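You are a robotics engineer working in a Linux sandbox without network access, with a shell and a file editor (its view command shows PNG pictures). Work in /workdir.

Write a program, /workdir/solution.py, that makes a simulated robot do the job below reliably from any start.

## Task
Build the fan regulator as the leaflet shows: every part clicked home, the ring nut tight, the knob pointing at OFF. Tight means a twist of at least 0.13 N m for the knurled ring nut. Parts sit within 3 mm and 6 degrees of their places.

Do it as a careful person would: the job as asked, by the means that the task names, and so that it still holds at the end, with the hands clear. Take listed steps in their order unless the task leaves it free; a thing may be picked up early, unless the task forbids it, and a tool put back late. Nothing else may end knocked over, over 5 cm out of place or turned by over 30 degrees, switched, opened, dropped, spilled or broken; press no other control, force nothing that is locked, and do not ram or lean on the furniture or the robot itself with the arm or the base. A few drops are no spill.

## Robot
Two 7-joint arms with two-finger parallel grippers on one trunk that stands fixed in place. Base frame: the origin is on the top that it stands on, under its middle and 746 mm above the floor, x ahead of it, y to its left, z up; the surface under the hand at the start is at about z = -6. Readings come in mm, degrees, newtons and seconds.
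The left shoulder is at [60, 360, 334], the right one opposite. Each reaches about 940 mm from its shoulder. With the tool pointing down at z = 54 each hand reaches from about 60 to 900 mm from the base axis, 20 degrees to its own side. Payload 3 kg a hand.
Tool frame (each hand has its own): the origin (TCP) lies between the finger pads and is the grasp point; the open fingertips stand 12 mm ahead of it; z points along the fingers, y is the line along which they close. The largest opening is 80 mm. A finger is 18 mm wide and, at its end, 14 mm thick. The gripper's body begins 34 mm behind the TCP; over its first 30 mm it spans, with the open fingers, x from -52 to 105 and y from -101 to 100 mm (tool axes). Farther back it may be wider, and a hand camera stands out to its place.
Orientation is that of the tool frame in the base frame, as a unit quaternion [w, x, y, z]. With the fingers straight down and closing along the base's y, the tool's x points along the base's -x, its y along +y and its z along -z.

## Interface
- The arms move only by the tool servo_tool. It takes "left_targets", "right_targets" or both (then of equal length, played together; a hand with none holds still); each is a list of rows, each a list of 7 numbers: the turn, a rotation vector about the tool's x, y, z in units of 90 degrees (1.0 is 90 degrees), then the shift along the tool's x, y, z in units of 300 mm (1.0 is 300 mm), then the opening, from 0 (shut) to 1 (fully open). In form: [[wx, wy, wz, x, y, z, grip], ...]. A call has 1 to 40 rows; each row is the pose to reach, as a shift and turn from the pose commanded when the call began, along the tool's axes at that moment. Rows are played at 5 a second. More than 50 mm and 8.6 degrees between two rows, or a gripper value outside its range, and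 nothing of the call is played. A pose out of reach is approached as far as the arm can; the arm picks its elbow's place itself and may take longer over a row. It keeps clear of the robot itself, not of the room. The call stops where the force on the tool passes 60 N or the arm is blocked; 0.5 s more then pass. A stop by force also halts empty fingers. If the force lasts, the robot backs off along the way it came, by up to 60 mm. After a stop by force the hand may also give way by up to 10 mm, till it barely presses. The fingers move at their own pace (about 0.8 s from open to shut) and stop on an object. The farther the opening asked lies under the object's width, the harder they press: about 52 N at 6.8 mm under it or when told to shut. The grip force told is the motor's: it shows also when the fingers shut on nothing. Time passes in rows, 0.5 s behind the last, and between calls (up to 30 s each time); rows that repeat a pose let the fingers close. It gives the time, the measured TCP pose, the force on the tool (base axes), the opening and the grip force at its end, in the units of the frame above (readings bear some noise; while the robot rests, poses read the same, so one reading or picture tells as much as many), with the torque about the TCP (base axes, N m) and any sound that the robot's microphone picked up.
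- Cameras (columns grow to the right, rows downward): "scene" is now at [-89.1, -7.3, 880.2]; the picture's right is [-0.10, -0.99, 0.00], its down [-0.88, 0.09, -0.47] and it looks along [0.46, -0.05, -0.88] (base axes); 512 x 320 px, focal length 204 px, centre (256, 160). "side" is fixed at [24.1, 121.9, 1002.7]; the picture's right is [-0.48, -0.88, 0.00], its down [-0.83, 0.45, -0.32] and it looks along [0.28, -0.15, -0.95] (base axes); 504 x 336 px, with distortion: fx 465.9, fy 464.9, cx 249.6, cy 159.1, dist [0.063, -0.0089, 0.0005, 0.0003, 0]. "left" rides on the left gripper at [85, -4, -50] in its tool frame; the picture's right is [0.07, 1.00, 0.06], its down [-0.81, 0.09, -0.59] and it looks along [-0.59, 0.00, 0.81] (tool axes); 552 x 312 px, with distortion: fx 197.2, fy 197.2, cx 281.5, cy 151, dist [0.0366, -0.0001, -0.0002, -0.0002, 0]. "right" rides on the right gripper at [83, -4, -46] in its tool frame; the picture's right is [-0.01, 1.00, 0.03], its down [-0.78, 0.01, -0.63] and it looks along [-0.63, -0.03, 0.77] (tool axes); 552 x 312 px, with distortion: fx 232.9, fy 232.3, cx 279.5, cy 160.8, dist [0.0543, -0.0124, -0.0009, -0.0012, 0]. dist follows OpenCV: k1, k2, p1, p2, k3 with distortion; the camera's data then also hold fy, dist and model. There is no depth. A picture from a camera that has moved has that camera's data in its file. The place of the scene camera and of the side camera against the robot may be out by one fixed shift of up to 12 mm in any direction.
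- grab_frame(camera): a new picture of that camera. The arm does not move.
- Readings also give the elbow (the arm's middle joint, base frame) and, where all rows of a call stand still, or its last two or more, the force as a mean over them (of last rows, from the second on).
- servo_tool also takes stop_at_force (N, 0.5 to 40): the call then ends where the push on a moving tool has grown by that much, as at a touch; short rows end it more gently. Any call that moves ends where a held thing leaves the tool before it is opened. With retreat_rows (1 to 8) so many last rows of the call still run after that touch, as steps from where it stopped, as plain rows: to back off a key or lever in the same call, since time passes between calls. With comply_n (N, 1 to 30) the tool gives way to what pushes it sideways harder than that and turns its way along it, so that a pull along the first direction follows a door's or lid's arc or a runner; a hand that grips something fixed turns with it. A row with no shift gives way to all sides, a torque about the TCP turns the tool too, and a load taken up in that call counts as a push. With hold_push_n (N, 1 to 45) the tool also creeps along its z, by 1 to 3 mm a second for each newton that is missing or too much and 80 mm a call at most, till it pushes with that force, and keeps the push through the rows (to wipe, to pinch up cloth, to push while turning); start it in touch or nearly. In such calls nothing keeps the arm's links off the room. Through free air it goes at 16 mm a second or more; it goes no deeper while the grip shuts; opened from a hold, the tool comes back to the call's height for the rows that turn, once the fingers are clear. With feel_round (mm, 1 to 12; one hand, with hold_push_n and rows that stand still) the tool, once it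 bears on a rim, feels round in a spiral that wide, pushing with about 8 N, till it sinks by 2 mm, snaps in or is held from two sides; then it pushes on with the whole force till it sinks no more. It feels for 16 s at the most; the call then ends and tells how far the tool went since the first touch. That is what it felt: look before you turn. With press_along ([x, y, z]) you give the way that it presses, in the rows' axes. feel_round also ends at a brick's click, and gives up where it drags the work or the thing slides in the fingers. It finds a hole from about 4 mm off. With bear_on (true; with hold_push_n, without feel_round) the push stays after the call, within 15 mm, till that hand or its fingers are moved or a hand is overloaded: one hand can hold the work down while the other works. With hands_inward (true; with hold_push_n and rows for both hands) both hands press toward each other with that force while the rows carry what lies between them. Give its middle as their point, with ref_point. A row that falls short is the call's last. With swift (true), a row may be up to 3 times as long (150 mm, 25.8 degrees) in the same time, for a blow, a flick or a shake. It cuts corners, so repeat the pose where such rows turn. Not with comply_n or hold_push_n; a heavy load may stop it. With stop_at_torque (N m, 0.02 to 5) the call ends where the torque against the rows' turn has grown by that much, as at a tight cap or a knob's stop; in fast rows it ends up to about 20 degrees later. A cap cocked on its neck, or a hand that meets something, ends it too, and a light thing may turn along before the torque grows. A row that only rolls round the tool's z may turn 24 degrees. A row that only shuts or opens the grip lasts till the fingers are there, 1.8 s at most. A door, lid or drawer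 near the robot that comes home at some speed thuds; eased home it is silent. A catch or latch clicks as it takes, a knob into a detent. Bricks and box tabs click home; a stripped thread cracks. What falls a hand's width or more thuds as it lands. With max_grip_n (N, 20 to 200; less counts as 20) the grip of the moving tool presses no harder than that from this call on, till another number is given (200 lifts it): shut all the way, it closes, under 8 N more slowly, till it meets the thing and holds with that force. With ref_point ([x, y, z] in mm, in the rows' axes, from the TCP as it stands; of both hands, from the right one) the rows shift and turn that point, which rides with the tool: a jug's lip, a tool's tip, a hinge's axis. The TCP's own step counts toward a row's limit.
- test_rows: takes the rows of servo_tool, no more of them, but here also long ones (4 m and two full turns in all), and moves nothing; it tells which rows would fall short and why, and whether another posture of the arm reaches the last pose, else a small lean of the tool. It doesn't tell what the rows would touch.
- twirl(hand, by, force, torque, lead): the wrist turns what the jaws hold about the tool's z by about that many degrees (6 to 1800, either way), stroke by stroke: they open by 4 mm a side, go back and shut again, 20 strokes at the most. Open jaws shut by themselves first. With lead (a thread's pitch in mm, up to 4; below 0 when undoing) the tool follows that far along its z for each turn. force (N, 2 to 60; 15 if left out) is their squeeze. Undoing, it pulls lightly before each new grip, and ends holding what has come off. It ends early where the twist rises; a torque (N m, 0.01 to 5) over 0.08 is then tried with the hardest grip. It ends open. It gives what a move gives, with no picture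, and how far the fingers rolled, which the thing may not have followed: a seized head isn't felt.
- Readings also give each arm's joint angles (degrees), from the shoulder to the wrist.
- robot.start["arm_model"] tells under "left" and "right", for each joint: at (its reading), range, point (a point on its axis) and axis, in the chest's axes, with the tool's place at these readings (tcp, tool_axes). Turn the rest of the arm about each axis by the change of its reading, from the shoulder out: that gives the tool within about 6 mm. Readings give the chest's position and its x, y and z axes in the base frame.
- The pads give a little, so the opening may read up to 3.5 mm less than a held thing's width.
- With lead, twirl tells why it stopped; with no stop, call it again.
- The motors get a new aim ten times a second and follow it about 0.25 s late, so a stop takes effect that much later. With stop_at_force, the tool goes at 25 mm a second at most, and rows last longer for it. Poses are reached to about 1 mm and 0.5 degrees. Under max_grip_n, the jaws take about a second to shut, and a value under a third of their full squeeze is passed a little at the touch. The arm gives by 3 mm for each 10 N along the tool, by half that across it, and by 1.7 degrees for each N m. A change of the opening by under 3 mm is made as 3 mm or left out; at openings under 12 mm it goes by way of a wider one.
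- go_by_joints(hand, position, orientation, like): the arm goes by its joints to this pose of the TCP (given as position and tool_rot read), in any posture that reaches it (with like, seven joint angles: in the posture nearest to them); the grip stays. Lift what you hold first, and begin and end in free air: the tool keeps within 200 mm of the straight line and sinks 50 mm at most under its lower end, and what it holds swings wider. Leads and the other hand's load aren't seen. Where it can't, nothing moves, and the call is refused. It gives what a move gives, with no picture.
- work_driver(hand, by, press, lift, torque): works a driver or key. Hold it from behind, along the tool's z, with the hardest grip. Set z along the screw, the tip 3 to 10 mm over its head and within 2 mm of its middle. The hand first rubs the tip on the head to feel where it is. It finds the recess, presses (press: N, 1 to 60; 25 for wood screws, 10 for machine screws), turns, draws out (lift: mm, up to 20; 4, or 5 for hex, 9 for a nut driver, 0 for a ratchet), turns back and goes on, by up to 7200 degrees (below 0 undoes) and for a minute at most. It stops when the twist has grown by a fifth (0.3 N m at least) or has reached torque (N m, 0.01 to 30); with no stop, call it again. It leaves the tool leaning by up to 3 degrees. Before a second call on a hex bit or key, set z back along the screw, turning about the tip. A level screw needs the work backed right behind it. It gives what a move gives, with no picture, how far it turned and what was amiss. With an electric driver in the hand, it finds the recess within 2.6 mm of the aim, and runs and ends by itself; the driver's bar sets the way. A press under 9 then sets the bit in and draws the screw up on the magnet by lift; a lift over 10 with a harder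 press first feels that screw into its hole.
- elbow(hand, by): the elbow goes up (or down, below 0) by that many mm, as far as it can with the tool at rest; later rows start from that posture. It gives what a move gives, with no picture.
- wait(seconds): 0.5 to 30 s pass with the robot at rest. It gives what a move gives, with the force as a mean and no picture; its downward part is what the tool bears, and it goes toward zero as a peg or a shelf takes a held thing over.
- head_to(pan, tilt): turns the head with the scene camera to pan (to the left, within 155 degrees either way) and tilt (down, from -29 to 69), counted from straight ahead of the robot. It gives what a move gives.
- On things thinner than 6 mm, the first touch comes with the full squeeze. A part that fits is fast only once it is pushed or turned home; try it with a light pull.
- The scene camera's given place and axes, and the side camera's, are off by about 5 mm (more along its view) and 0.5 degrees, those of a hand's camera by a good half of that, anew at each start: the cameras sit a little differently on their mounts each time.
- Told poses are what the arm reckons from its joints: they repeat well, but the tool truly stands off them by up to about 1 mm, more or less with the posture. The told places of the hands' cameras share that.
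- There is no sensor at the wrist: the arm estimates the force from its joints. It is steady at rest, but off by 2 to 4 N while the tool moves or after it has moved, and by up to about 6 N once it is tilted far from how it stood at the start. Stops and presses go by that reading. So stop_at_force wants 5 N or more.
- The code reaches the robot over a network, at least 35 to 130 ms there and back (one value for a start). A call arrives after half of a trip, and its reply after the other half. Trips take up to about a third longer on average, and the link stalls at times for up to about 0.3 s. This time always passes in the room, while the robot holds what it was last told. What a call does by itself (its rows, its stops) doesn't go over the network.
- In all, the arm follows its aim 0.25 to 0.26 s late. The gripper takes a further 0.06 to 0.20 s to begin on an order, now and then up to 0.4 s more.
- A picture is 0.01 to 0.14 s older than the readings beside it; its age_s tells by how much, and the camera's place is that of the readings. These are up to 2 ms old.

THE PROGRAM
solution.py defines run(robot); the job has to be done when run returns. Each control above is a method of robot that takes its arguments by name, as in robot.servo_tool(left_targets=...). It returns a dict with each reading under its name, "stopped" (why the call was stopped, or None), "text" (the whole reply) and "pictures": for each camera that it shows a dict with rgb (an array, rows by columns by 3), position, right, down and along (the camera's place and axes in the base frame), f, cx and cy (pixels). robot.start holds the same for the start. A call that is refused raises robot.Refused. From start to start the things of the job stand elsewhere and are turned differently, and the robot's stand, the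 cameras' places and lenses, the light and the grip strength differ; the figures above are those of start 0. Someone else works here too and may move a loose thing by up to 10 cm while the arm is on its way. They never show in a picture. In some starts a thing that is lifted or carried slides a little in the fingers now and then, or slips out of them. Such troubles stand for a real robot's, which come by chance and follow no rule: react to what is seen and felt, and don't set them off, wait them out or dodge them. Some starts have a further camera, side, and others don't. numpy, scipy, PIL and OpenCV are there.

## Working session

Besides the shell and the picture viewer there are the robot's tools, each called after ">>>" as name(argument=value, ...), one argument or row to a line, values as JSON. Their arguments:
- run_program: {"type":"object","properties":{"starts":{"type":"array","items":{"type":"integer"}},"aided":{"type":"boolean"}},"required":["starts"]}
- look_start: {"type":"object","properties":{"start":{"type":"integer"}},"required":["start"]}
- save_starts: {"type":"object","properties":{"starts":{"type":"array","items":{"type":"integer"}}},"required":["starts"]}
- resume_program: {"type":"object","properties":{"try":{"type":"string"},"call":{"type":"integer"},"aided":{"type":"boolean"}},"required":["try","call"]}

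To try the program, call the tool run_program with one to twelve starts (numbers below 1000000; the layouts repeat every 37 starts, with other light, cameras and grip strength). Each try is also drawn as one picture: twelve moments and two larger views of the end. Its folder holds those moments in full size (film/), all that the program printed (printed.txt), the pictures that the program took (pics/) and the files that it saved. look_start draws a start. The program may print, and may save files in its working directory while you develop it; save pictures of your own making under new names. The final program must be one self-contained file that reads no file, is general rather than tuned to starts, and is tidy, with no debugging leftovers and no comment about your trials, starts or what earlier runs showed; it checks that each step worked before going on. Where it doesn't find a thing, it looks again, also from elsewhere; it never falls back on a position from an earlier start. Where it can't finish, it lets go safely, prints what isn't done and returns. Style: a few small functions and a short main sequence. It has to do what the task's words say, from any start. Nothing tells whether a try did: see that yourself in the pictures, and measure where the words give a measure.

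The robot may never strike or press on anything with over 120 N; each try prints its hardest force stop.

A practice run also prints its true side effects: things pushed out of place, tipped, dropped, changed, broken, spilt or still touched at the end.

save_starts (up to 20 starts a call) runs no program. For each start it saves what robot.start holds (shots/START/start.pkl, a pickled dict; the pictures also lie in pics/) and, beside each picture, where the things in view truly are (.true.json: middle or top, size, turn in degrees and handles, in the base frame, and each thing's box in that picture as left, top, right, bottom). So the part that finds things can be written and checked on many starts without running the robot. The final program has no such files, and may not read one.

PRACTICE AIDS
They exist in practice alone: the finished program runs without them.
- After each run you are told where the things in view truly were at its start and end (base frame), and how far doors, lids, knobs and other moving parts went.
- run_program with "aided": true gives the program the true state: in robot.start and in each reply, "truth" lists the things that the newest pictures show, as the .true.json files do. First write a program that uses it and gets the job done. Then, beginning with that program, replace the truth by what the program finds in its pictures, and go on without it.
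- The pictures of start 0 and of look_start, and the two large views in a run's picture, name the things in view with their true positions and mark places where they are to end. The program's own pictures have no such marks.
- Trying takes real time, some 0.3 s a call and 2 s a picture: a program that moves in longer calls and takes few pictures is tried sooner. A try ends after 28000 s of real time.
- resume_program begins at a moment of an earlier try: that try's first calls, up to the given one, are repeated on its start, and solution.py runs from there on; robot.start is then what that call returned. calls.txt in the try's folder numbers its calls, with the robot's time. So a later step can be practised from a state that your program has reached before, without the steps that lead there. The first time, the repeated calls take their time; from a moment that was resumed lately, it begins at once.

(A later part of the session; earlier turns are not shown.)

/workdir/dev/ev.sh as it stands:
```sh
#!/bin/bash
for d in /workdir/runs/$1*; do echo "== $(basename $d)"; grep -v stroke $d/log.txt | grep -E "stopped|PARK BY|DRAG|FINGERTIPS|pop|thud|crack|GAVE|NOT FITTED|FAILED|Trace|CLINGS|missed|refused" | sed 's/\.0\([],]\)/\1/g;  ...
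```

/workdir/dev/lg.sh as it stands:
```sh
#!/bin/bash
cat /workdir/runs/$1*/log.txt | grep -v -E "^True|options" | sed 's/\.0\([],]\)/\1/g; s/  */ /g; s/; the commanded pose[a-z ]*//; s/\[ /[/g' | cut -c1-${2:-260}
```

>>> run_program(
  starts=[2012,2013,2015,2017,2018,2019,2020,2021,2022,2023,2024,2025],
)

```text
start 2012: the program ran to its end; ended at 1812 s after 1095 calls; force stops 0; side effects: none; picture: runs/072_start2012/film.png
truly, at the start (base frame, mm): dial plate middle [363.0, -208.0, 19.0], turned 167.0 degrees; circuit board middle [389.0, 277.0, 20.0], turned 95.0 degrees; rotary switch middle [261.0, 144.0, 18.0], turned 81.0 degrees; large capacitor middle [317.0, 368.0, 11.0], turned -27.0 degrees; medium capacitor middle [442.0, 100.0, 10.0], turned -28.0 degrees; small capacitor middle [255.0, -48.0, 9.0], turned -114.0 degrees; ceramic resistor middle [264.0, 72.0, 9.0], turned -18.0 degrees; terminal block middle [321.0, 165.0, 10.0], turned -8.0 degrees; regulator cover middle [375.0, -98.0, 22.0], turned 94.0 degrees; knurled ring nut middle [251.0, -243.0, 9.0], turned -54.0 degrees; regulator knob middle [220.0, 21.0, 14.0], turned 133.0 degrees; fan regulator leaflet middle [584.0, 93.0, 126.0], turned -90.0 degrees; regulator base middle [331.0, 73.0, 15.0], turned -94.0 degrees; regulator kit board middle [321.0, 74.0, 5.0], turned -94.0 degrees; yellow link plug middle [213.0, -396.0, -2.0], turned 21.0 degrees
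truly, at the end (base frame, mm): dial plate middle [332.0, 72.0, 45.0], turned -94.0 degrees; circuit board middle [332.0, 73.0, 20.0], turned -94.0 degrees; rotary switch middle [332.0, 73.0, 44.0], turned -94.0 degrees; large capacitor middle [334.0, 99.0, 28.0], turned 86.0 degrees; medium capacitor middle [335.0, 116.0, 27.0], turned 86.0 degrees; small capacitor middle [330.0, 49.0, 26.0], turned -94.0 degrees; ceramic resistor middle [330.0, 37.0, 27.0], turned -94.0 degrees; terminal block middle [329.0, 24.0, 27.0], turned -94.0 degrees; regulator cover middle [332.0, 73.0, 30.0], turned -94.0 degrees; knurled ring nut middle [332.0, 73.0, 51.0], turned 28.0 degrees; regulator knob middle [332.0, 73.0, 65.0], turned -94.0 degrees
Looking again: the ceramic resistor is not where it seemed to be.

start 2013: the program ran to its end; ended at 1782 s after 1087 calls; force stops 0; side effects: none; picture: runs/072_start2013/film.png
truly, at the start (base frame, mm): dial plate middle [358.0, -283.0, 18.0], turned 4.0 degrees; circuit board middle [435.0, 181.0, 19.0], turned -88.0 degrees; rotary switch middle [406.0, 346.0, 6.0], turned -6.0 degrees; large capacitor middle [419.0, 276.0, 10.0], turned 139.0 degrees; medium capacitor middle [484.0, -64.0, 4.0], turned -26.0 degrees; small capacitor middle [502.0, 31.0, -3.0], turned -4.0 degrees; ceramic resistor middle [284.0, 43.0, 9.0], turned -153.0 degrees; terminal block middle [263.0, -104.0, 10.0], turned 135.0 degrees; regulator cover middle [341.0, -163.0, 21.0], turned 38.0 degrees; knurled ring nut middle [183.0, -350.0, -3.0], turned -6.0 degrees; regulator knob middle [231.0, -116.0, 13.0], turned 81.0 degrees; fan regulator leaflet middle [622.0, -44.0, 126.0], turned -102.0 degrees; regulator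 base middle [364.0, -14.0, 14.0], turned -101.0 degrees; regulator kit board middle [355.0, -12.0, 5.0], turned -101.0 degrees
truly, at the end (base frame, mm): dial plate middle [364.0, -15.0, 43.0], turned -100.0 degrees; circuit board middle [364.0, -15.0, 19.0], turned -100.0 degrees; rotary switch middle [364.0, -15.0, 42.0], turned 80.0 degrees; large capacitor middle [369.0, 10.0, 27.0], turned 80.0 degrees; medium capacitor middle [372.0, 27.0, 26.0], turned 80.0 degrees; small capacitor middle [360.0, -37.0, 25.0], turned 80.0 degrees; ceramic resistor middle [358.0, -49.0, 26.0], turned 80.0 degrees; terminal block middle [356.0, -61.0, 26.0], turned 81.0 degrees; regulator cover middle [364.0, -15.0, 29.0], turned -100.0 degrees; knurled ring nut middle [364.0, -15.0, 49.0], turned 160.0 degrees; regulator knob middle [364.0, -15.0, 63.0], turned -100.0 degrees
Looking again: the part slipped out.
Looking again: the part did not come up with the hand.

start 2015: the program ran to its end; ended at 1606 s after 1008 calls; force stops 0; side effects: none; picture: runs/072_start2015/film.png
truly, at the start (base frame, mm): dial plate middle [433.0, -81.0, 18.0], turned 162.0 degrees; circuit board middle [338.0, 369.0, 19.0], turned 98.0 degrees; rotary switch middle [188.0, 133.0, 6.0], turned -21.0 degrees; large capacitor middle [210.0, 449.0, 10.0], turned -34.0 degrees; medium capacitor middle [466.0, 120.0, -2.0], turned -168.0 degrees; small capacitor middle [401.0, 277.0, 9.0], turned -44.0 degrees; ceramic resistor middle [375.0, -218.0, -2.0], turned -177.0 degrees; terminal block middle [235.0, 165.0, 10.0], turned -128.0 degrees; regulator cover middle [403.0, -6.0, 21.0], turned 19.0 degrees; knurled ring nut middle [292.0, -177.0, 4.0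], turned -128.0 degrees; regulator knob middle [274.0, -18.0, 13.0], turned 173.0 degrees; fan regulator leaflet middle [592.0, 218.0, 126.0], turned -81.0 degrees; yellow link lead middle [377.0, -330.0, -4.0]; regulator base middle [339.0, 168.0, 14.0], turned -80.0 degrees; regulator kit board middle [330.0, 166.0, 5.0], turned -80.0 degrees; yellow link plug middle [342.0, -388.0, -1.0], turned 100.0 degrees
truly, at the end (base frame, mm): dial plate middle [339.0, 167.0, 43.0], turned -81.0 degrees; circuit board middle [339.0, 167.0, 19.0], turned -80.0 degrees; rotary switch middle [339.0, 167.0, 42.0], turned 100.0 degrees; large capacitor middle [335.0, 192.0, 27.0], turned -80.0 degrees; medium capacitor middle [332.0, 209.0, 26.0], turned 100.0 degrees; small capacitor middle [343.0, 145.0, 25.0], turned 99.0 degrees; ceramic resistor middle [345.0, 134.0, 26.0], turned -80.0 degrees; terminal block middle [348.0, 122.0, 26.0], turned 100.0 degrees; regulator cover middle [339.0, 167.0, 29.0], turned -80.0 degrees; knurled ring nut middle [339.0, 167.0, 49.0], turned 108.0 degrees; regulator knob middle [339.0, 167.0, 62.0], turned -80.0 degrees
Looking again: the part slipped out.

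start 2017: the program ran to its end; ended at 1760 s after 1035 calls; force stops 0; side effects: none; picture: runs/072_start2017/film.png
truly, at the start (base frame, mm): dial plate middle [436.0, -256.0, 18.0], turned 5.0 degrees; circuit board middle [374.0, 243.0, 19.0], turned 127.0 degrees; rotary switch middle [215.0, 21.0, 8.0], turned -156.0 degrees; large capacitor middle [231.0, 318.0, 10.0], turned 66.0 degrees; medium capacitor middle [451.0, 136.0, 9.0], turned 20.0 degrees; small capacitor middle [455.0, -304.0, 8.0], turned 105.0 degrees; ceramic resistor middle [260.0, -200.0, 9.0], turned 120.0 degrees; terminal block middle [419.0, 124.0, 9.0], turned -63.0 degrees; regulator cover middle [397.0, -146.0, 21.0], turned -45.0 degrees; knurled ring nut middle [255.0, -291.0, 8.0], turned 101.0 degrees; regulator knob middle [235.0, -60.0, 13.0], turned -93.0 degrees; fan regulator leaflet middle [606.0, 89.0, 125.0], turned -85.0 degrees; yellow link lead middle [375.0, -519.0, -6.0]; yellow link plug middle [304.0, -469.0, -3.0], turned 63.0 degrees; yellow link plug middle [303.0, -518.0, -3.0], turned 62.0 degrees; regulator base middle [358.0, 22.0, 14.0], turned -85.0 degrees
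truly, at the end (base frame, mm): dial plate middle [359.0, 24.0, 45.0], turned -85.0 degrees; circuit board middle [359.0, 23.0, 19.0], turned -85.0 degrees; rotary switch middle [359.0, 23.0, 44.0], turned -85.0 degrees; large capacitor middle [357.0, 50.0, 28.0], turned 95.0 degrees; medium capacitor middle [355.0, 68.0, 27.0], turned 95.0 degrees; ceramic resistor middle [362.0, -13.0, 26.0], turned -85.0 degrees; terminal block middle [363.0, -26.0, 26.0], turned -85.0 degrees; regulator cover middle [359.0, 23.0, 29.0], turned -85.0 degrees; knurled ring nut middle [359.0, 23.0, 51.0], turned 159.0 degrees; regulator knob middle [359.0, 23.0, 66.0], turned -82.0 degrees
Looking again: the rotary switch is not where it seemed to be.
Looking again: the hand holds 0 mm instead of 26 mm.
Looking again: the hand met something on its way down.

start 2018: the program ran to its end; ended at 1631 s after 996 calls; force stops 0; side effects: none; picture: runs/072_start2018/film.png
truly, at the start (base frame, mm): dial plate middle [405.0, -137.0, 23.0], turned -178.0 degrees; circuit board middle [336.0, 365.0, 24.0], turned 122.0 degrees; rotary switch middle [253.0, 138.0, 22.0], turned 87.0 degrees; large capacitor middle [351.0, 462.0, 15.0], turned -89.0 degrees; medium capacitor middle [337.0, 27.0, 14.0], turned 64.0 degrees; small capacitor middle [415.0, 250.0, 13.0], turned 19.0 degrees; ceramic resistor middle [466.0, -178.0, 13.0], turned -3.0 degrees; terminal block middle [192.0, -18.0, 7.0], turned 149.0 degrees; regulator cover middle [405.0, 122.0, 26.0], turned -89.0 degrees; knurled ring nut middle [233.0, -130.0, 13.0], turned 20.0 degrees; regulator knob middle [168.0, 50.0, 6.0], turned -170.0 degrees; fan regulator leaflet middle [558.0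, 104.0, 129.0], turned -84.0 degrees; yellow link lead middle [352.0, -387.0, -1.0]; yellow link plug middle [306.0, -379.0, 2.0], turned 126.0 degrees; regulator base middle [323.0, 142.0, 19.0], turned -83.0 degrees; regulator kit board middle [313.0, 141.0, 9.0], turned -83.0 degrees
truly, at the end (base frame, mm): dial plate middle [324.0, 143.0, 50.0], turned -83.0 degrees; circuit board middle [324.0, 143.0, 24.0], turned -84.0 degrees; rotary switch middle [324.0, 143.0, 48.0], turned 96.0 degrees; large capacitor middle [321.0, 170.0, 32.0], turned -84.0 degrees; medium capacitor middle [319.0, 188.0, 31.0], turned -84.0 degrees; small capacitor middle [326.0, 119.0, 30.0], turned 96.0 degrees; ceramic resistor middle [328.0, 107.0, 31.0], turned -84.0 degrees; terminal block middle [329.0, 94.0, 31.0], turned 96.0 degrees; regulator cover middle [324.0, 143.0, 34.0], turned -83.0 degrees; knurled ring nut middle [324.0, 143.0, 56.0], turned 104.0 degrees; regulator knob middle [324.0, 143.0, 70.0], turned -82.0 degrees

start 2019: the program ran to its end; ended at 1494 s after 890 calls; force stops 0; side effects: none; picture: runs/072_start2019/film.png
truly, at the start (base frame, mm): dial plate middle [384.0, -179.0, 22.0], turned 163.0 degrees; circuit board middle [441.0, 302.0, 23.0], turned -89.0 degrees; rotary switch middle [230.0, -93.0, 21.0], turned -133.0 degrees; large capacitor middle [294.0, 426.0, 14.0], turned 67.0 degrees; medium capacitor middle [325.0, -126.0, 13.0], turned -135.0 degrees; small capacitor middle [396.0, 244.0, 12.0], turned -164.0 degrees; ceramic resistor middle [465.0, -243.0, 1.0], turned 70.0 degrees; terminal block middle [294.0, 91.0, 13.0], turned 4.0 degrees; regulator cover middle [421.0, -57.0, 25.0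], turned 53.0 degrees; knurled ring nut middle [172.0, -176.0, 0.0], turned 156.0 degrees; regulator knob middle [199.0, -46.0, 5.0], turned -101.0 degrees; fan regulator leaflet middle [620.0, 83.0, 129.0], turned -100.0 degrees; regulator base middle [370.0, 102.0, 18.0], turned -98.0 degrees; regulator kit board middle [360.0, 103.0, 8.0], turned -98.0 degrees; yellow link lead middle [257.0, -376.0, 0.0]; yellow link plug middle [221.0, -439.0, 1.0], turned 102.0 degrees
truly, at the end (base frame, mm): dial plate middle [371.0, 101.0, 48.0], turned -98.0 degrees; circuit board middle [370.0, 101.0, 23.0], turned -98.0 degrees; rotary switch middle [370.0, 101.0, 47.0], turned 82.0 degrees; large capacitor middle [374.0, 127.0, 31.0], turned -99.0 degrees; medium capacitor middle [377.0, 144.0, 30.0], turned 81.0 degrees; small capacitor middle [367.0, 78.0, 29.0], turned 83.0 degrees; ceramic resistor middle [365.0, 66.0, 30.0], turned -98.0 degrees; terminal block middle [364.0, 53.0, 30.0], turned -98.0 degrees; regulator cover middle [370.0, 101.0, 33.0], turned -98.0 degrees; knurled ring nut middle [370.0, 101.0, 54.0], turned 17.0 degrees; regulator knob middle [370.0, 101.0, 68.0], turned -97.0 degrees

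start 2020: the program ran to its end; ended at 1607 s after 925 calls; force stops 0; side effects: none; picture: runs/072_start2020/film.png
truly, at the start (base frame, mm): dial plate middle [420.0, -315.0, 23.0], turned -14.0 degrees; circuit board middle [395.0, 172.0, 24.0], turned 92.0 degrees; rotary switch middle [288.0, 273.0, 22.0], turned -161.0 degrees; large capacitor middle [195.0, 217.0, 4.0], turned 160.0 degrees; medium capacitor middle [299.0, 188.0, 14.0], turned 123.0 degrees; small capacitor middle [369.0, -194.0, 14.0], turned 152.0 degrees; ceramic resistor middle [366.0, -284.0, 14.0], turned 147.0 degrees; terminal block middle [367.0, -381.0, 14.0], turned -101.0 degrees; regulator cover middle [456.0, -18.0, 26.0], turned -85.0 degrees; knurled ring nut middle [292.0, -347.0, 13.0], turned -76.0 degrees; regulator knob middle [204.0, -158.0, 12.0], turned -97.0 degrees; fan regulator leaflet middle [611.0, 53.0, 130.0], turned -89.0 degrees; regulator base middle [363.0, -40.0, 19.0], turned -89.0 degrees; regulator kit board middle [353.0, -40.0, 10.0], turned -89.0 degrees; yellow link lead middle [337.0, -544.0, 0.0]
truly, at the end (base frame, mm): dial plate middle [364.0, -41.0, 50.0], turned -89.0 degrees; circuit board middle [364.0, -41.0, 24.0], turned -89.0 degrees; rotary switch middle [364.0, -41.0, 48.0], turned 91.0 degrees; large capacitor middle [363.0, -14.0, 33.0], turned 91.0 degrees; medium capacitor middle [363.0, 3.0, 32.0], turned 91.0 degrees; small capacitor middle [364.0, -64.0, 31.0], turned 91.0 degrees; ceramic resistor middle [365.0, -77.0, 31.0], turned 92.0 degrees; terminal block middle [365.0, -90.0, 31.0], turned -89.0 degrees; regulator cover middle [364.0, -41.0, 34.0], turned -89.0 degrees; knurled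 ring nut middle [364.0, -41.0, 56.0], turned -5.0 degrees; regulator knob middle [364.0, -41.0, 70.0], turned -90.0 degrees

start 2021: the program ran to its end; ended at 1976 s after 1216 calls; force stops 0; side effects: none; picture: runs/072_start2021/film.png
truly, at the start (base frame, mm): dial plate middle [427.0, -231.0, 20.0], turned 180.0 degrees; circuit board middle [358.0, 248.0, 21.0], turned 100.0 degrees; rotary switch middle [270.0, 256.0, 19.0], turned 48.0 degrees; large capacitor middle [248.0, 333.0, 13.0], turned 48.0 degrees; medium capacitor middle [347.0, 142.0, 12.0], turned -114.0 degrees; small capacitor middle [418.0, 128.0, 11.0], turned -161.0 degrees; ceramic resistor middle [235.0, 15.0, 11.0], turned -70.0 degrees; terminal block middle [192.0, 44.0, 0.0], turned -168.0 degrees; regulator cover middle [387.0, -92.0, 24.0], turned -169.0 degrees; knurled ring nut middle [240.0, -376.0, -1.0], turned 178.0 degrees; regulator knob middle [216.0, -85.0, 10.0], turned -170.0 degrees; fan regulator leaflet middle [596.0, 90.0, 128.0], turned -86.0 degrees; yellow link plug middle [317.0, -458.0, 0.0], turned 31.0 degrees; yellow link lead middle [344.0, -525.0, -3.0]; yellow link plug middle [277.0, -470.0, 0.0], turned 36.0 degrees; regulator base middle [345.0, 33.0, 16.0], turned -83.0 degrees
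truly, at the end (base frame, mm): dial plate middle [346.0, 34.0, 47.0], turned -83.0 degrees; circuit board middle [346.0, 34.0, 21.0], turned -83.0 degrees; rotary switch middle [346.0, 34.0, 45.0], turned -83.0 degrees; large capacitor middle [343.0, 60.0, 30.0], turned -83.0 degrees; medium capacitor middle [341.0, 77.0, 29.0], turned -83.0 degrees; small capacitor middle [348.0, 11.0, 28.0], turned 95.0 degrees; ceramic resistor middle [350.0, -1.0, 28.0], turned -83.0 degrees; terminal block middle [351.0, -14.0, 28.0], turned 95.0 degrees; regulator cover middle [346.0, 34.0, 31.0], turned -83.0 degrees; knurled ring nut middle [346.0, 34.0, 52.0], turned -9.0 degrees; regulator knob middle [346.0, 34.0, 66.0], turned -85.0 degrees
Looking again: the part slipped out.
Looking again: the part slipped out.
Looking again: the part did not come up with the hand.
Looking again: the part slipped out.

start 2022: the program ran to its end; ended at 1527 s after 947 calls; force stops 0; side effects: none; picture: runs/072_start2022/film.png
truly, at the start (base frame, mm): dial plate middle [331.0, -269.0, 17.0], turned -14.0 degrees; circuit board middle [417.0, 198.0, 18.0], turned -92.0 degrees; rotary switch middle [348.0, 334.0, 16.0], turned 73.0 degrees; large capacitor middle [298.0, 248.0, 9.0], turned 140.0 degrees; medium capacitor middle [469.0, 29.0, -3.0], turned -45.0 degrees; small capacitor middle [450.0, 83.0, 7.0], turned -14.0 degrees; ceramic resistor middle [176.0, -49.0, -3.0], turned -89.0 degrees; terminal block middle [410.0, -361.0, -3.0], turned -100.0 degrees; regulator cover middle [362.0, -142.0, 20.0], turned -19.0 degrees; knurled ring nut middle [185.0, -222.0, 7.0], turned -157.0 degrees; regulator knob middle [217.0, -137.0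, 12.0], turned 21.0 degrees; fan regulator leaflet middle [592.0, -33.0, 125.0], turned -99.0 degrees; regulator base middle [338.0, 10.0, 13.0], turned -101.0 degrees; regulator kit board middle [329.0, 12.0, 4.0], turned -101.0 degrees
truly, at the end (base frame, mm): dial plate middle [338.0, 10.0, 43.0], turned -102.0 degrees; circuit board middle [338.0, 10.0, 18.0], turned -102.0 degrees; rotary switch middle [338.0, 10.0, 41.0], turned 78.0 degrees; large capacitor middle [344.0, 35.0, 26.0], turned 78.0 degrees; medium capacitor middle [347.0, 52.0, 25.0], turned 78.0 degrees; small capacitor middle [334.0, -12.0, 24.0], turned 78.0 degrees; ceramic resistor middle [331.0, -24.0, 25.0], turned 78.0 degrees; terminal block middle [329.0, -36.0, 25.0], turned 78.0 degrees; regulator cover middle [338.0, 10.0, 28.0], turned -102.0 degrees; knurled ring nut middle [338.0, 10.0, 48.0], turned -79.0 degrees; regulator knob middle [338.0, 10.0, 62.0], turned -103.0 degrees

start 2023: the program ran to its end; ended at 1965 s after 1214 calls; force stops 1, the hardest at 60 N; side effects: none; picture: runs/072_start2023/film.png
truly, at the start (base frame, mm): dial plate middle [393.0, -256.0, 24.0], turned 25.0 degrees; circuit board middle [369.0, 219.0, 24.0], turned 94.0 degrees; rotary switch middle [302.0, 276.0, 23.0], turned -19.0 degrees; large capacitor middle [217.0, 261.0, 16.0], turned 32.0 degrees; medium capacitor middle [308.0, -276.0, 15.0], turned 150.0 degrees; small capacitor middle [456.0, 172.0, 3.0], turned 65.0 degrees; ceramic resistor middle [182.0, -177.0, 3.0], turned 13.0 degrees; terminal block middle [435.0, -2.0, 15.0], turned 7.0 degrees; regulator cover middle [348.0, -152.0, 27.0], turned 178.0 degrees; knurled ring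 nut middle [209.0, -337.0, 2.0], turned -20.0 degrees; regulator knob middle [230.0, -59.0, 19.0], turned 132.0 degrees; fan regulator leaflet middle [589.0, 66.0, 132.0], turned -91.0 degrees; regulator base middle [337.0, 12.0, 20.0], turned -89.0 degrees; regulator kit board middle [327.0, 12.0, 10.0], turned -89.0 degrees; yellow link lead middle [305.0, -526.0, 3.0]
truly, at the end (base frame, mm): dial plate middle [337.0, 11.0, 49.0], turned -89.0 degrees; circuit board middle [338.0, 11.0, 25.0], turned -89.0 degrees; rotary switch middle [338.0, 11.0, 48.0], turned 90.0 degrees; large capacitor middle [337.0, 37.0, 33.0], turned 91.0 degrees; medium capacitor middle [337.0, 54.0, 32.0], turned 91.0 degrees; small capacitor middle [338.0, -12.0, 31.0], turned -90.0 degrees; ceramic resistor middle [338.0, -23.0, 31.0], turned -88.0 degrees; terminal block middle [339.0, -36.0, 31.0], turned 91.0 degrees; regulator cover middle [338.0, 11.0, 34.0], turned -89.0 degrees; knurled ring nut middle [338.0, 11.0, 55.0], turned 171.0 degrees; regulator knob middle [338.0, 11.0, 69.0], turned -89.0 degrees

start 2024: the program ran to its end; ended at 1832 s after 1135 calls; force stops 0; side effects: none; picture: runs/072_start2024/film.png
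truly, at the start (base frame, mm): dial plate middle [346.0, -330.0, 23.0], turned -38.0 degrees; circuit board middle [433.0, 154.0, 24.0], turned -130.0 degrees; rotary switch middle [301.0, 179.0, 22.0], turned -109.0 degrees; large capacitor middle [456.0, 241.0, 15.0], turned 23.0 degrees; medium capacitor middle [282.0, 8.0, 14.0], turned 44.0 degrees; small capacitor middle [366.0, 103.0, 13.0], turned 123.0 degrees; ceramic resistor middle [259.0, -353.0, 14.0], turned 171.0 degrees; terminal block middle [163.0, -207.0, 2.0], turned 23.0 degrees; regulator cover middle [328.0, -203.0, 26.0], turned -129.0 degrees; regulator knob middle [222.0, -123.0, 18.0], turned -70.0 degrees; fan regulator leaflet middle [586.0, -45.0, 130.0], turned -102.0 degrees; yellow link lead middle [214.0, -525.0, -1.0]; yellow link plug middle [182.0, -565.0, 2.0], turned 87.0 degrees; regulator base middle [350.0, -43.0, 19.0], turned -102.0 degrees; regulator kit board middle [340.0, -41.0, 9.0], turned -102.0 degrees; yellow link plug middle [111.0, -523.0, 2.0], turned 87.0 degrees
truly, at the end (base frame, mm): dial plate middle [350.0, -42.0, 50.0], turned -102.0 degrees; circuit board middle [350.0, -42.0, 24.0], turned -102.0 degrees; rotary switch middle [350.0, -42.0, 48.0], turned 76.0 degrees; large capacitor middle [356.0, -16.0, 33.0], turned 78.0 degrees; medium capacitor middle [360.0, 2.0, 32.0], turned 79.0 degrees; small capacitor middle [345.0, -65.0, 31.0], turned 78.0 degrees; ceramic resistor middle [343.0, -77.0, 31.0], turned 77.0 degrees; terminal block middle [340.0, -91.0, 31.0], turned 78.0 degrees; regulator cover middle [350.0, -42.0, 34.0], turned -102.0 degrees; regulator knob middle [350.0, -42.0, 70.0], turned -102.0 degrees
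Looking again: the part can't be carried there.
Looking again: the part did not come up with the hand.

start 2025: the program ran to its end; ended at 1554 s after 968 calls; force stops 0; side effects: none; picture: runs/072_start2025/film.png
truly, at the start (base frame, mm): dial plate middle [409.0, -103.0, 21.0], turned -158.0 degrees; circuit board middle [384.0, 363.0, 22.0], turned -85.0 degrees; rotary switch middle [260.0, 520.0, 9.0], turned 98.0 degrees; large capacitor middle [248.0, 417.0, 13.0], turned 7.0 degrees; medium capacitor middle [285.0, 380.0, 12.0], turned 160.0 degrees; small capacitor middle [329.0, 253.0, 11.0], turned 179.0 degrees; ceramic resistor middle [237.0, 2.0, 12.0], turned -155.0 degrees; terminal block middle [250.0, 167.0, 12.0], turned -47.0 degrees; regulator cover middle [374.0, -4.0, 24.0], turned 80.0 degrees; knurled ring nut middle [278.0, -124.0, 11.0], turned -154.0 degrees; regulator knob middle [193.0, 120.0, 5.0], turned -11.0 degrees; fan regulator leaflet middle [599.0, 198.0, 129.0], turned -91.0 degrees; regulator base middle [354.0, 162.0, 17.0], turned -88.0 degrees; regulator kit board middle [345.0, 162.0, 8.0], turned -88.0 degrees
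truly, at the end (base frame, mm): dial plate middle [355.0, 162.0, 46.0], turned -88.0 degrees; circuit board middle [354.0, 163.0, 22.0], turned -88.0 degrees; rotary switch middle [354.0, 163.0, 45.0], turned -88.0 degrees; large capacitor middle [354.0, 188.0, 30.0], turned -88.0 degrees; medium capacitor middle [353.0, 205.0, 29.0], turned 91.0 degrees; small capacitor middle [355.0, 140.0, 28.0], turned -87.0 degrees; ceramic resistor middle [355.0, 128.0, 29.0], turned -89.0 degrees; terminal block middle [356.0, 116.0, 29.0], turned -88.0 degrees; regulator cover middle [354.0, 163.0, 32.0], turned -89.0 degrees; knurled ring nut middle [354.0, 163.0, 52.0], turned -32.0 degrees; regulator knob middle [354.0, 163.0, 66.0], turned -89.0 degrees
```

```bash
cd /workdir/dev && ./ev.sh 072 20; for s in 2013 2015 2024; do echo "#### $s"; ./lg.sh 072_start$s 200 | grep -vE " short |ELBOW| stock |stroke" | sed -n '/^ring nut/,$p'; done
```

```text
== 072_start2012
 FAILED the ceramic resistor is not where it seemed to be t1021 call 634
== 072_start2013
 stopped stopped in row 16 (left hand): the held thing left the tool[427.1 65.9 71.5] [39.1 17.4 -0.3 142.6 0.2 19.9 -56.5]
 FAILED the part slipped out t342 call 212
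 FAILED the part did not come up with the hand t580 call 363
 DRAG right [43.47 -11.65 0. ] [-0.3 -0.05 0.32] [0.1 0.3 0.1] 150
 stopped stopped in row 8 (left hand): the arm was blocked (arm near the other arm)[221.1 -328.8 133.8] [-84.5 -45.1 151.6 87.1 44.8 59.1 15.4]
 travel missed left [221.36 -326.8 84.04] [221.1 -328.8 133.8] [-84.5 -45.1 151.6 87.1 44.8 59.1 15.4] stopped in row 8 (left hand): the arm was blocked (arm near the oth
== 072_start2015
 stopped stopped in row 5 (right hand): the held thing left the tool[280.3 -3.9 112.9] [38.7 4.8 18.8 152.9 -4.3 22.5 -152.7]
 FAILED the part slipped out t1488 call 920
== 072_start2017
 FAILED the rotary switch is not where it seemed to be t228 call 131
 FAILED the hand holds 0 mm instead of 26 mm t325 call 191
 lower stopped [-0.17 0.34 4.53] [-0.4 -1. -0.6] stopped in row 7 (right hand): the force on the tool changed by as much as was asked's line, as far along as the tool got
 FAILED the hand met something on its way down t945 call 569
== 072_start2018
== 072_start2019
== 072_start2020
 twirl 21.0 t rose to the torque asked for [0.02 -0.28 0.03] [0.7 -1.5 0.3] 11.7 pop snap 131 None
 twirl 8.0 t rose to the torque asked for [0.32 -0.28 0.13] [1.9 -1.7 0.7] 10.5 pop snap 132 None
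 inspect 133 q0.64/0.64 [0.1 -0. 0.7] [-0.1 -0.2 0.2] pop snap @[363.7 -40.5 56. ] tilt 0
 FINGERTIPS rotary switch
 FINGERTIPS dial plate
== 072_start2021
 stopped stopped in row 6 (right hand): the held thing left the tool[348.6 235.6 113.8] [64.8 40.2 0. 90.8 -3.2 59.1 -12.5]
 FAILED the part slipped out t177 call 107
 stopped stopped in row 4 (left hand): the held thing left the tool[357.7 217.3 117.1] [6.2 -8.1 21. 166.9 45.9 24.1 54.2]
 FAILED the part slipped out t286 call 175 thud
 touch [-0.3 0.4 1.2] [-0.1 0.3 1.6] thud 52 @[344.7 33.6 21.1] tilt 0
 press 31.8/5 30.6/11 30.6/17 thud snap
 inspect 53 q0.82/0.82 [0.4 0.3 -0.2] [0.3 -0.1 0.1] thud snap @[345.1 33.9 20.9] tilt 0
 FAILED the part did not come up with the hand t570 call 365
 stopped stopped in row 21 (left hand): the held thing left the tool[272.4 -84.3 117.2] [48.7 27.5 20.9 114.4 -20.8 72.3 -135.9]
 FAILED the part slipped out t715 call 452 thud
 touch [0. -0. 1.5] [0. -0.1 1.9] thud 108 @[348.1 11.1 27.3] tilt 0
 press 41.5/6 41.5/6 40.3/12 thud snap
 inspect 109 q0.65/0.65 [0. 0.1 -0.1] [-0.3 0.4 -0.6] thud snap @[348.5 10.9 27.2] tilt 1
== 072_start2022
 NOT FITTED UNSEATED
== 072_start2023
 twirl 22.0 t rose to the torque asked for [-0.1 -0.09 -0.13] [2.1 -2.9 1.6] 32.2 pop snap 167 None
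 twirl 22.0 t rose to the torque asked for [-0.1 -0.49 -0.33] [0.1 -1.6 0.5] 32.2 pop snap 168 None
 inspect 169 q0.63/0.63 [-0.1 0. 0.9] [-0. 0.1 1. ] pop snap @[337.1 12.5 55.7] tilt 0
 FINGERTIPS rotary switch
 FINGERTIPS dial plate
== 072_start2024
 FAILED the part can't be carried there t1232 call 760
 twirl 1.0 t rose to the torque asked for [0.38 -0.05 0.18] [1.9 0.8 0.4] -26.3 pop snap pop snap 145 None
 twirl 2.0 t rose to the torque asked for [0.18 0.15 0.08] [2.6 1.2 -0.1] -25.5 pop snap pop snap 146 None
 inspect 147 q0.86/0.86 [0.1 -0.2 0.5] [0.1 -0.1 -0.3] pop snap pop snap @[350.1 -42.4 56.1] tilt 0
 FINGERTIPS rotary switch
 FINGERTIPS dial plate
 FAILED the part did not come up with the hand t1662 call 1012
 NOT FITTED UNSEATED
== 072_start2025
#### 2013
ring nut t1263 call 823
 locate ['r147', 'r149'] q0.71 a0.71 @[183.2 -350.1 -2.7] tilt 0
 DRAG right [43.47 -11.65 0. ] [-0.3 -0.05 0.32] [0.1 0.3 0.1] 150
 dragged [42.4 -11.35 0.12] [-1.1 0.6 3.2] 151 None
 stopped stopped in row 8 (left hand): the arm was blocked (arm near the other arm)[221.1 -328.8 133.8] [-84.5 -45.1 151.6 87.1 44.8 59.1 15.4]
 travel missed left [221.36 -326.8 84.04] [221.1 -328.8 133.8] [-84.5 -45.1 151.6 87.1 44.8 59.1 15.4] stopped in row 8 (left hand): the arm was blocked (arm near the other arm)
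 untwist left [-97. 23. 135. 68. -20. 126. 28.] 
 locate ['l152', 'l154'] q0.63 a0.78 @[225.9 -361.8 -3.1] tilt 0
 picked left tilt 0->-0 cost -7.5 FINAL w 20.1/22.1 t1390 call 884
 load 155 q0.72/0.72 [-0. 0. -0.23] [-0. 0. -0.] @[364.7 -13.8 79.7] tilt 0
 host 1 q0.92/0.92 [-0.2 0.2] [0.1]
 touch [-0.4 0.1 12.6] [1.3 -0.9 1.4] 156 @[364.7 -13.9 47.9] tilt 0
 twirl 80.0 [0.36 -0.15 -0.37] [1.5 -0.7 0.1] 40.0 167 None
 twirl 80.0 [-0.14 -0.65 0.13] [0.8 -1.5 1.1] 40.2 169 None
 twirl 2.0 t rose to the torque asked for [0.06 -0.05 -0.07] [2. -1.3 0.8] 26.5 171 None
 twirl 2.0 t rose to the torque asked for [0.36 -0.35 -0.27] [2.1 -0.2 0.1] 27.3 172 None
 host 3 q0.90/0.90 [-0.6 -1. ] [0.6]
 inspect 173 q0.69/0.69 [0.1 0.1 0.6] [0.5 -0.3 -2.6] @[364.2 -14.9 48.5] tilt 1
 FITTED seated
knob t1708 call 1037
 locate ['l176', 'l178'] q0.48 a0.96 @[231. -116.1 12.4] tilt 0
 picked left tilt 0->-0 cost -7.6 FINAL w 26.1/28.1 t1736 call 1054
 load 179 q0.71/0.71 [-0.35 -0. 0.12] [-0. 1.8 0.5] @[364.1 -14.4 84.2] tilt 2
 host 1 q0.96/0.96 [-0.1 0.8] [-0.]
 touch [-0. 0.1 1.2] [1.6 -2.2 1.5] 180 @[364. -14.9 62.1] tilt 0
 press 68.9/6 68.2/34 67.4/37 snap
 host 3 q0.94/0.94 [0.2 -0.1] [-0.2]
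 inspect 181 q0.54/0.55 [0. -0. -0.4] [-0. 0. 0.2] snap @[364.3 -15.1 61.7] tilt 0
 FITTED seated
 untwist left [40. -14. -21. 70. -6. 123. 15.] 
real 1641 cpu 142 pics 184
#### 2015
ring nut t1083 call 718
 locate ['r119', 'r121'] q0.50 a0.84 @[291.1 -178.5 3. ] tilt 56
 picked right tilt 12->50 cost -3.2 w 20.4/21.9 t1106 call 731
 put down [0.34 0.23 1.19] [-1.7 -1.3 8.9] 20.4
 locate ['r122', 'r124'] q0.87 a0.95 @[339.6 -77.7 7.6] tilt 0
 picked right tilt 0->0 cost -7.5 FINAL w 20.2/21.9 t1149 call 756
 load 125 q0.59/0.59 [0.01 -0.03 -0.1 ] [-0. -0.1 0. ] @[338.6 167.2 79.4] tilt 0
 host 1 q0.93/0.93 [0.3 -0. ] [0.1]
 touch [0.2 -0.2 13.2] [-0.3 1.7 0.3] 126 @[339.1 166.7 46.9] tilt 0
 twirl 80.0 [0.02 -0.05 -0.17] [0.9 0.7 -1.3] -8.0 137 None
 twirl 80.0 [0.32 0.05 -0.27] [0.2 0.8 -1.1] -0.4 139 None
 twirl 8.0 t rose to the torque asked for [0.42 0.25 0.33] [1.5 -0.1 -0.2] -2.2 141 None
 twirl 22.0 t rose to the torque asked for [0.72 0.65 -0.07] [0.2 0.8 -0.6] -3.9 142 None
 host 3 q0.77/0.77 [-0. -0.3] [0.9]
 inspect 143 q0.58/0.57 [-0.2 -0. 1. ] [-0.9 0. 1.1] @[338.9 166.4 47.9] tilt 1
 FITTED seated
knob t1460 call 900
 locate ['r146', 'r148'] q0.55 a0.95 @[274. -19. 12.1] tilt 0
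 picked right tilt 0->-0 cost -7.6 FINAL w 25.9/27.9 t1485 call 917
 stopped stopped in row 5 (right hand): the held thing left the tool[280.3 -3.9 112.9] [38.7 4.8 18.8 152.9 -4.3 22.5 -152.7]
 FAILED the part slipped out t1488 call 920
 host 3 q0.84/0.84 [0.1 -0. ] [0.]
 locate ['r149', 'r151'] q0.26 a-0.77 @[338.6 164.5 63. ] tilt 0
 untwist right [59. -16. -34. 69. -11. 124. 20.] UNWIND ODD [18.8 -1.8 -8.3 47.6 -0.3 134.3 10.2]
 locate ['l160', 'l162'] q0.45 a0.98 @[274.1 -13.5 12.4] tilt 0
 picked left tilt 0->-0 cost -7.6 FINAL w 26.2/27.9 t1571 call 980
 load 163 q0.69/0.69 [-0.44 -0.03 0.57] [-0.1 2.1 0.2] @[339.4 167.3 83.5] tilt 2
 host 1 q0.96/0.96 [-0.4 0.1] [0.1]
 touch [-0.2 0.5 1.1] [0.3 -0.5 1.8] 164 @[338.9 167.4 61.6] tilt 0
 press 69.0/7 69.0/7 67.7/12 snap
 host 3 q0.86/0.86 [-0.1 0. ] [-0.2]
 inspect 165 q0.51/0.52 [-0. 0. 0.2] [-0. 0. -0.9] snap @[338.8 167.4 61.8] tilt 0
 FITTED seated
real 1498 cpu 96 pics 168
#### 2024
ring nut t1136 call 701
 untwist left [38. -13. -20. 69. -6. 123. 15.] 
 locate ['l113', 'r115'] q0.68 a0.99 @[216. -395.8 1.4] tilt 0
 picked left tilt 15->-15 cost -0.6 w 20.1/23.4 t1185 call 732
 put down [-0.07 0.21 3.09] [0.8 1.5 -0.8] 19.8
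 locate ['l116', 'l118'] q0.90 a0.94 @[326.4 124.6 13.3] tilt 0
 picked left tilt 0->0 cost -7.6 FINAL w 21.6/23.4 t1231 call 759
 FAILED the part can't be carried there t1232 call 760
 host 3 q0.91/0.91 [-0.1 -0.2] [-0.]
 locate ['l119', 'l121'] q0.21 a-0.75 @[347.5 -44.7 62.7] tilt 0
 locate ['r130', 'r132'] q0.92 a0.98 @[326.7 125.4 13. ] tilt 0
 picked right tilt 0->-0 cost -7.6 FINAL w 20.4/23.4 t1328 call 836
 load 133 q0.64/0.63 [-0.01 -0. 0. ] [-0. 0.1 0. ] @[349.8 -42.2 88. ] tilt 0
 host 1 q0.97/0.97 [-0.3 -0.5] [-0.]
 touch [-0.1 0.3 14. ] [1.6 1.3 2.5] 134 @[350.7 -42.4 55.6] tilt 0
 twirl 1.0 t rose to the torque asked for [0.38 -0.05 0.18] [1.9 0.8 0.4] -26.3 pop snap pop snap 145 None
 twirl 2.0 t rose to the torque asked for [0.18 0.15 0.08] [2.6 1.2 -0.1] -25.5 pop snap pop snap 146 None
 host 3 q0.78/0.78 [-0.7 0.3] [0.7]
 inspect 147 q0.86/0.86 [0.1 -0.2 0.5] [0.1 -0.1 -0.3] pop snap pop snap @[350.1 -42.4 56.1] tilt 0
 FINGERTIPS rotary switch
 press 86.0/8 85.5/48 85.4/56 NO CLICK
 FINGERTIPS dial plate
 press 64.0/7 63.9/16 63.9/22 NO CLICK
 FITTED seated
knob t1614 call 985
 untwist right [54. -15. -31. 69. -10. 124. 19.] UNWIND ODD [21.3 -1.8 -10.7 47.7 -0.4 134.2 10.2]
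 locate ['l150', 'l152'] q0.54 a0.95 @[222.4 -122.8 18. ] tilt 0
 picked left tilt 0->-0 cost -7.6 FINAL w 27.6/29.7 t1661 call 1011
 FAILED the part did not come up with the hand t1662 call 1012
 host 3 q0.93/0.93 [0.6 0.6] [-0.4]
 locate ['l153', 'l155'] q0.22 a-0.81 @[350.9 -41.9 75. ] tilt 0
 locate ['l164', 'l166'] q0.56 a0.96 @[222.6 -122.4 18. ] tilt 0
 picked left tilt 0->0 cost -7.6 FINAL w 27.6/29.7 t1758 call 1078
 load 167 q0.72/0.72 [-0.32 0.12 0.38] [0.2 1.5 2.3] @[350.9 -41.4 93.7] tilt 2
 host 1 q0.96/0.96 [-0.1 -0.5] [0.]
 touch [0.6 -0.7 1. ] [-0.1 1.1 2.1] 168 @[350.9 -41.8 70.7] tilt 0
 press 77.1/7 76.8/17 75.7/23 snap
 host 3 q0.90/0.90 [-0. -0.2] [-0.1]
 inspect 169 q0.56/0.56 [-0. -0.1 -0.4] [-0. 0. 3.7] snap @[350.9 -42.1 70.3] tilt 0
 NOT FITTED UNSEATED
 locate ['l172', 'l174'] q0.50 a0.37 @[350.9 -42. 70.2] tilt 0
 picked left tilt 0->0 cost -7.6 FINAL w 27.6/29.7 t1808 call 1117
 press snap
 host 3 q0.91/0.91 [-0.3 0.2] [-0.9]
 inspect 175 q0.55/0.55 [-0.1 -0. -0.4] [-0. 0. -0.2] snap @[350.4 -41.8 70.3] tilt 0
 FITTED seated
 untwist left [38. -13. -20. 69. -6. 123. 15.] 
real 1676 cpu 122 pics 178
```

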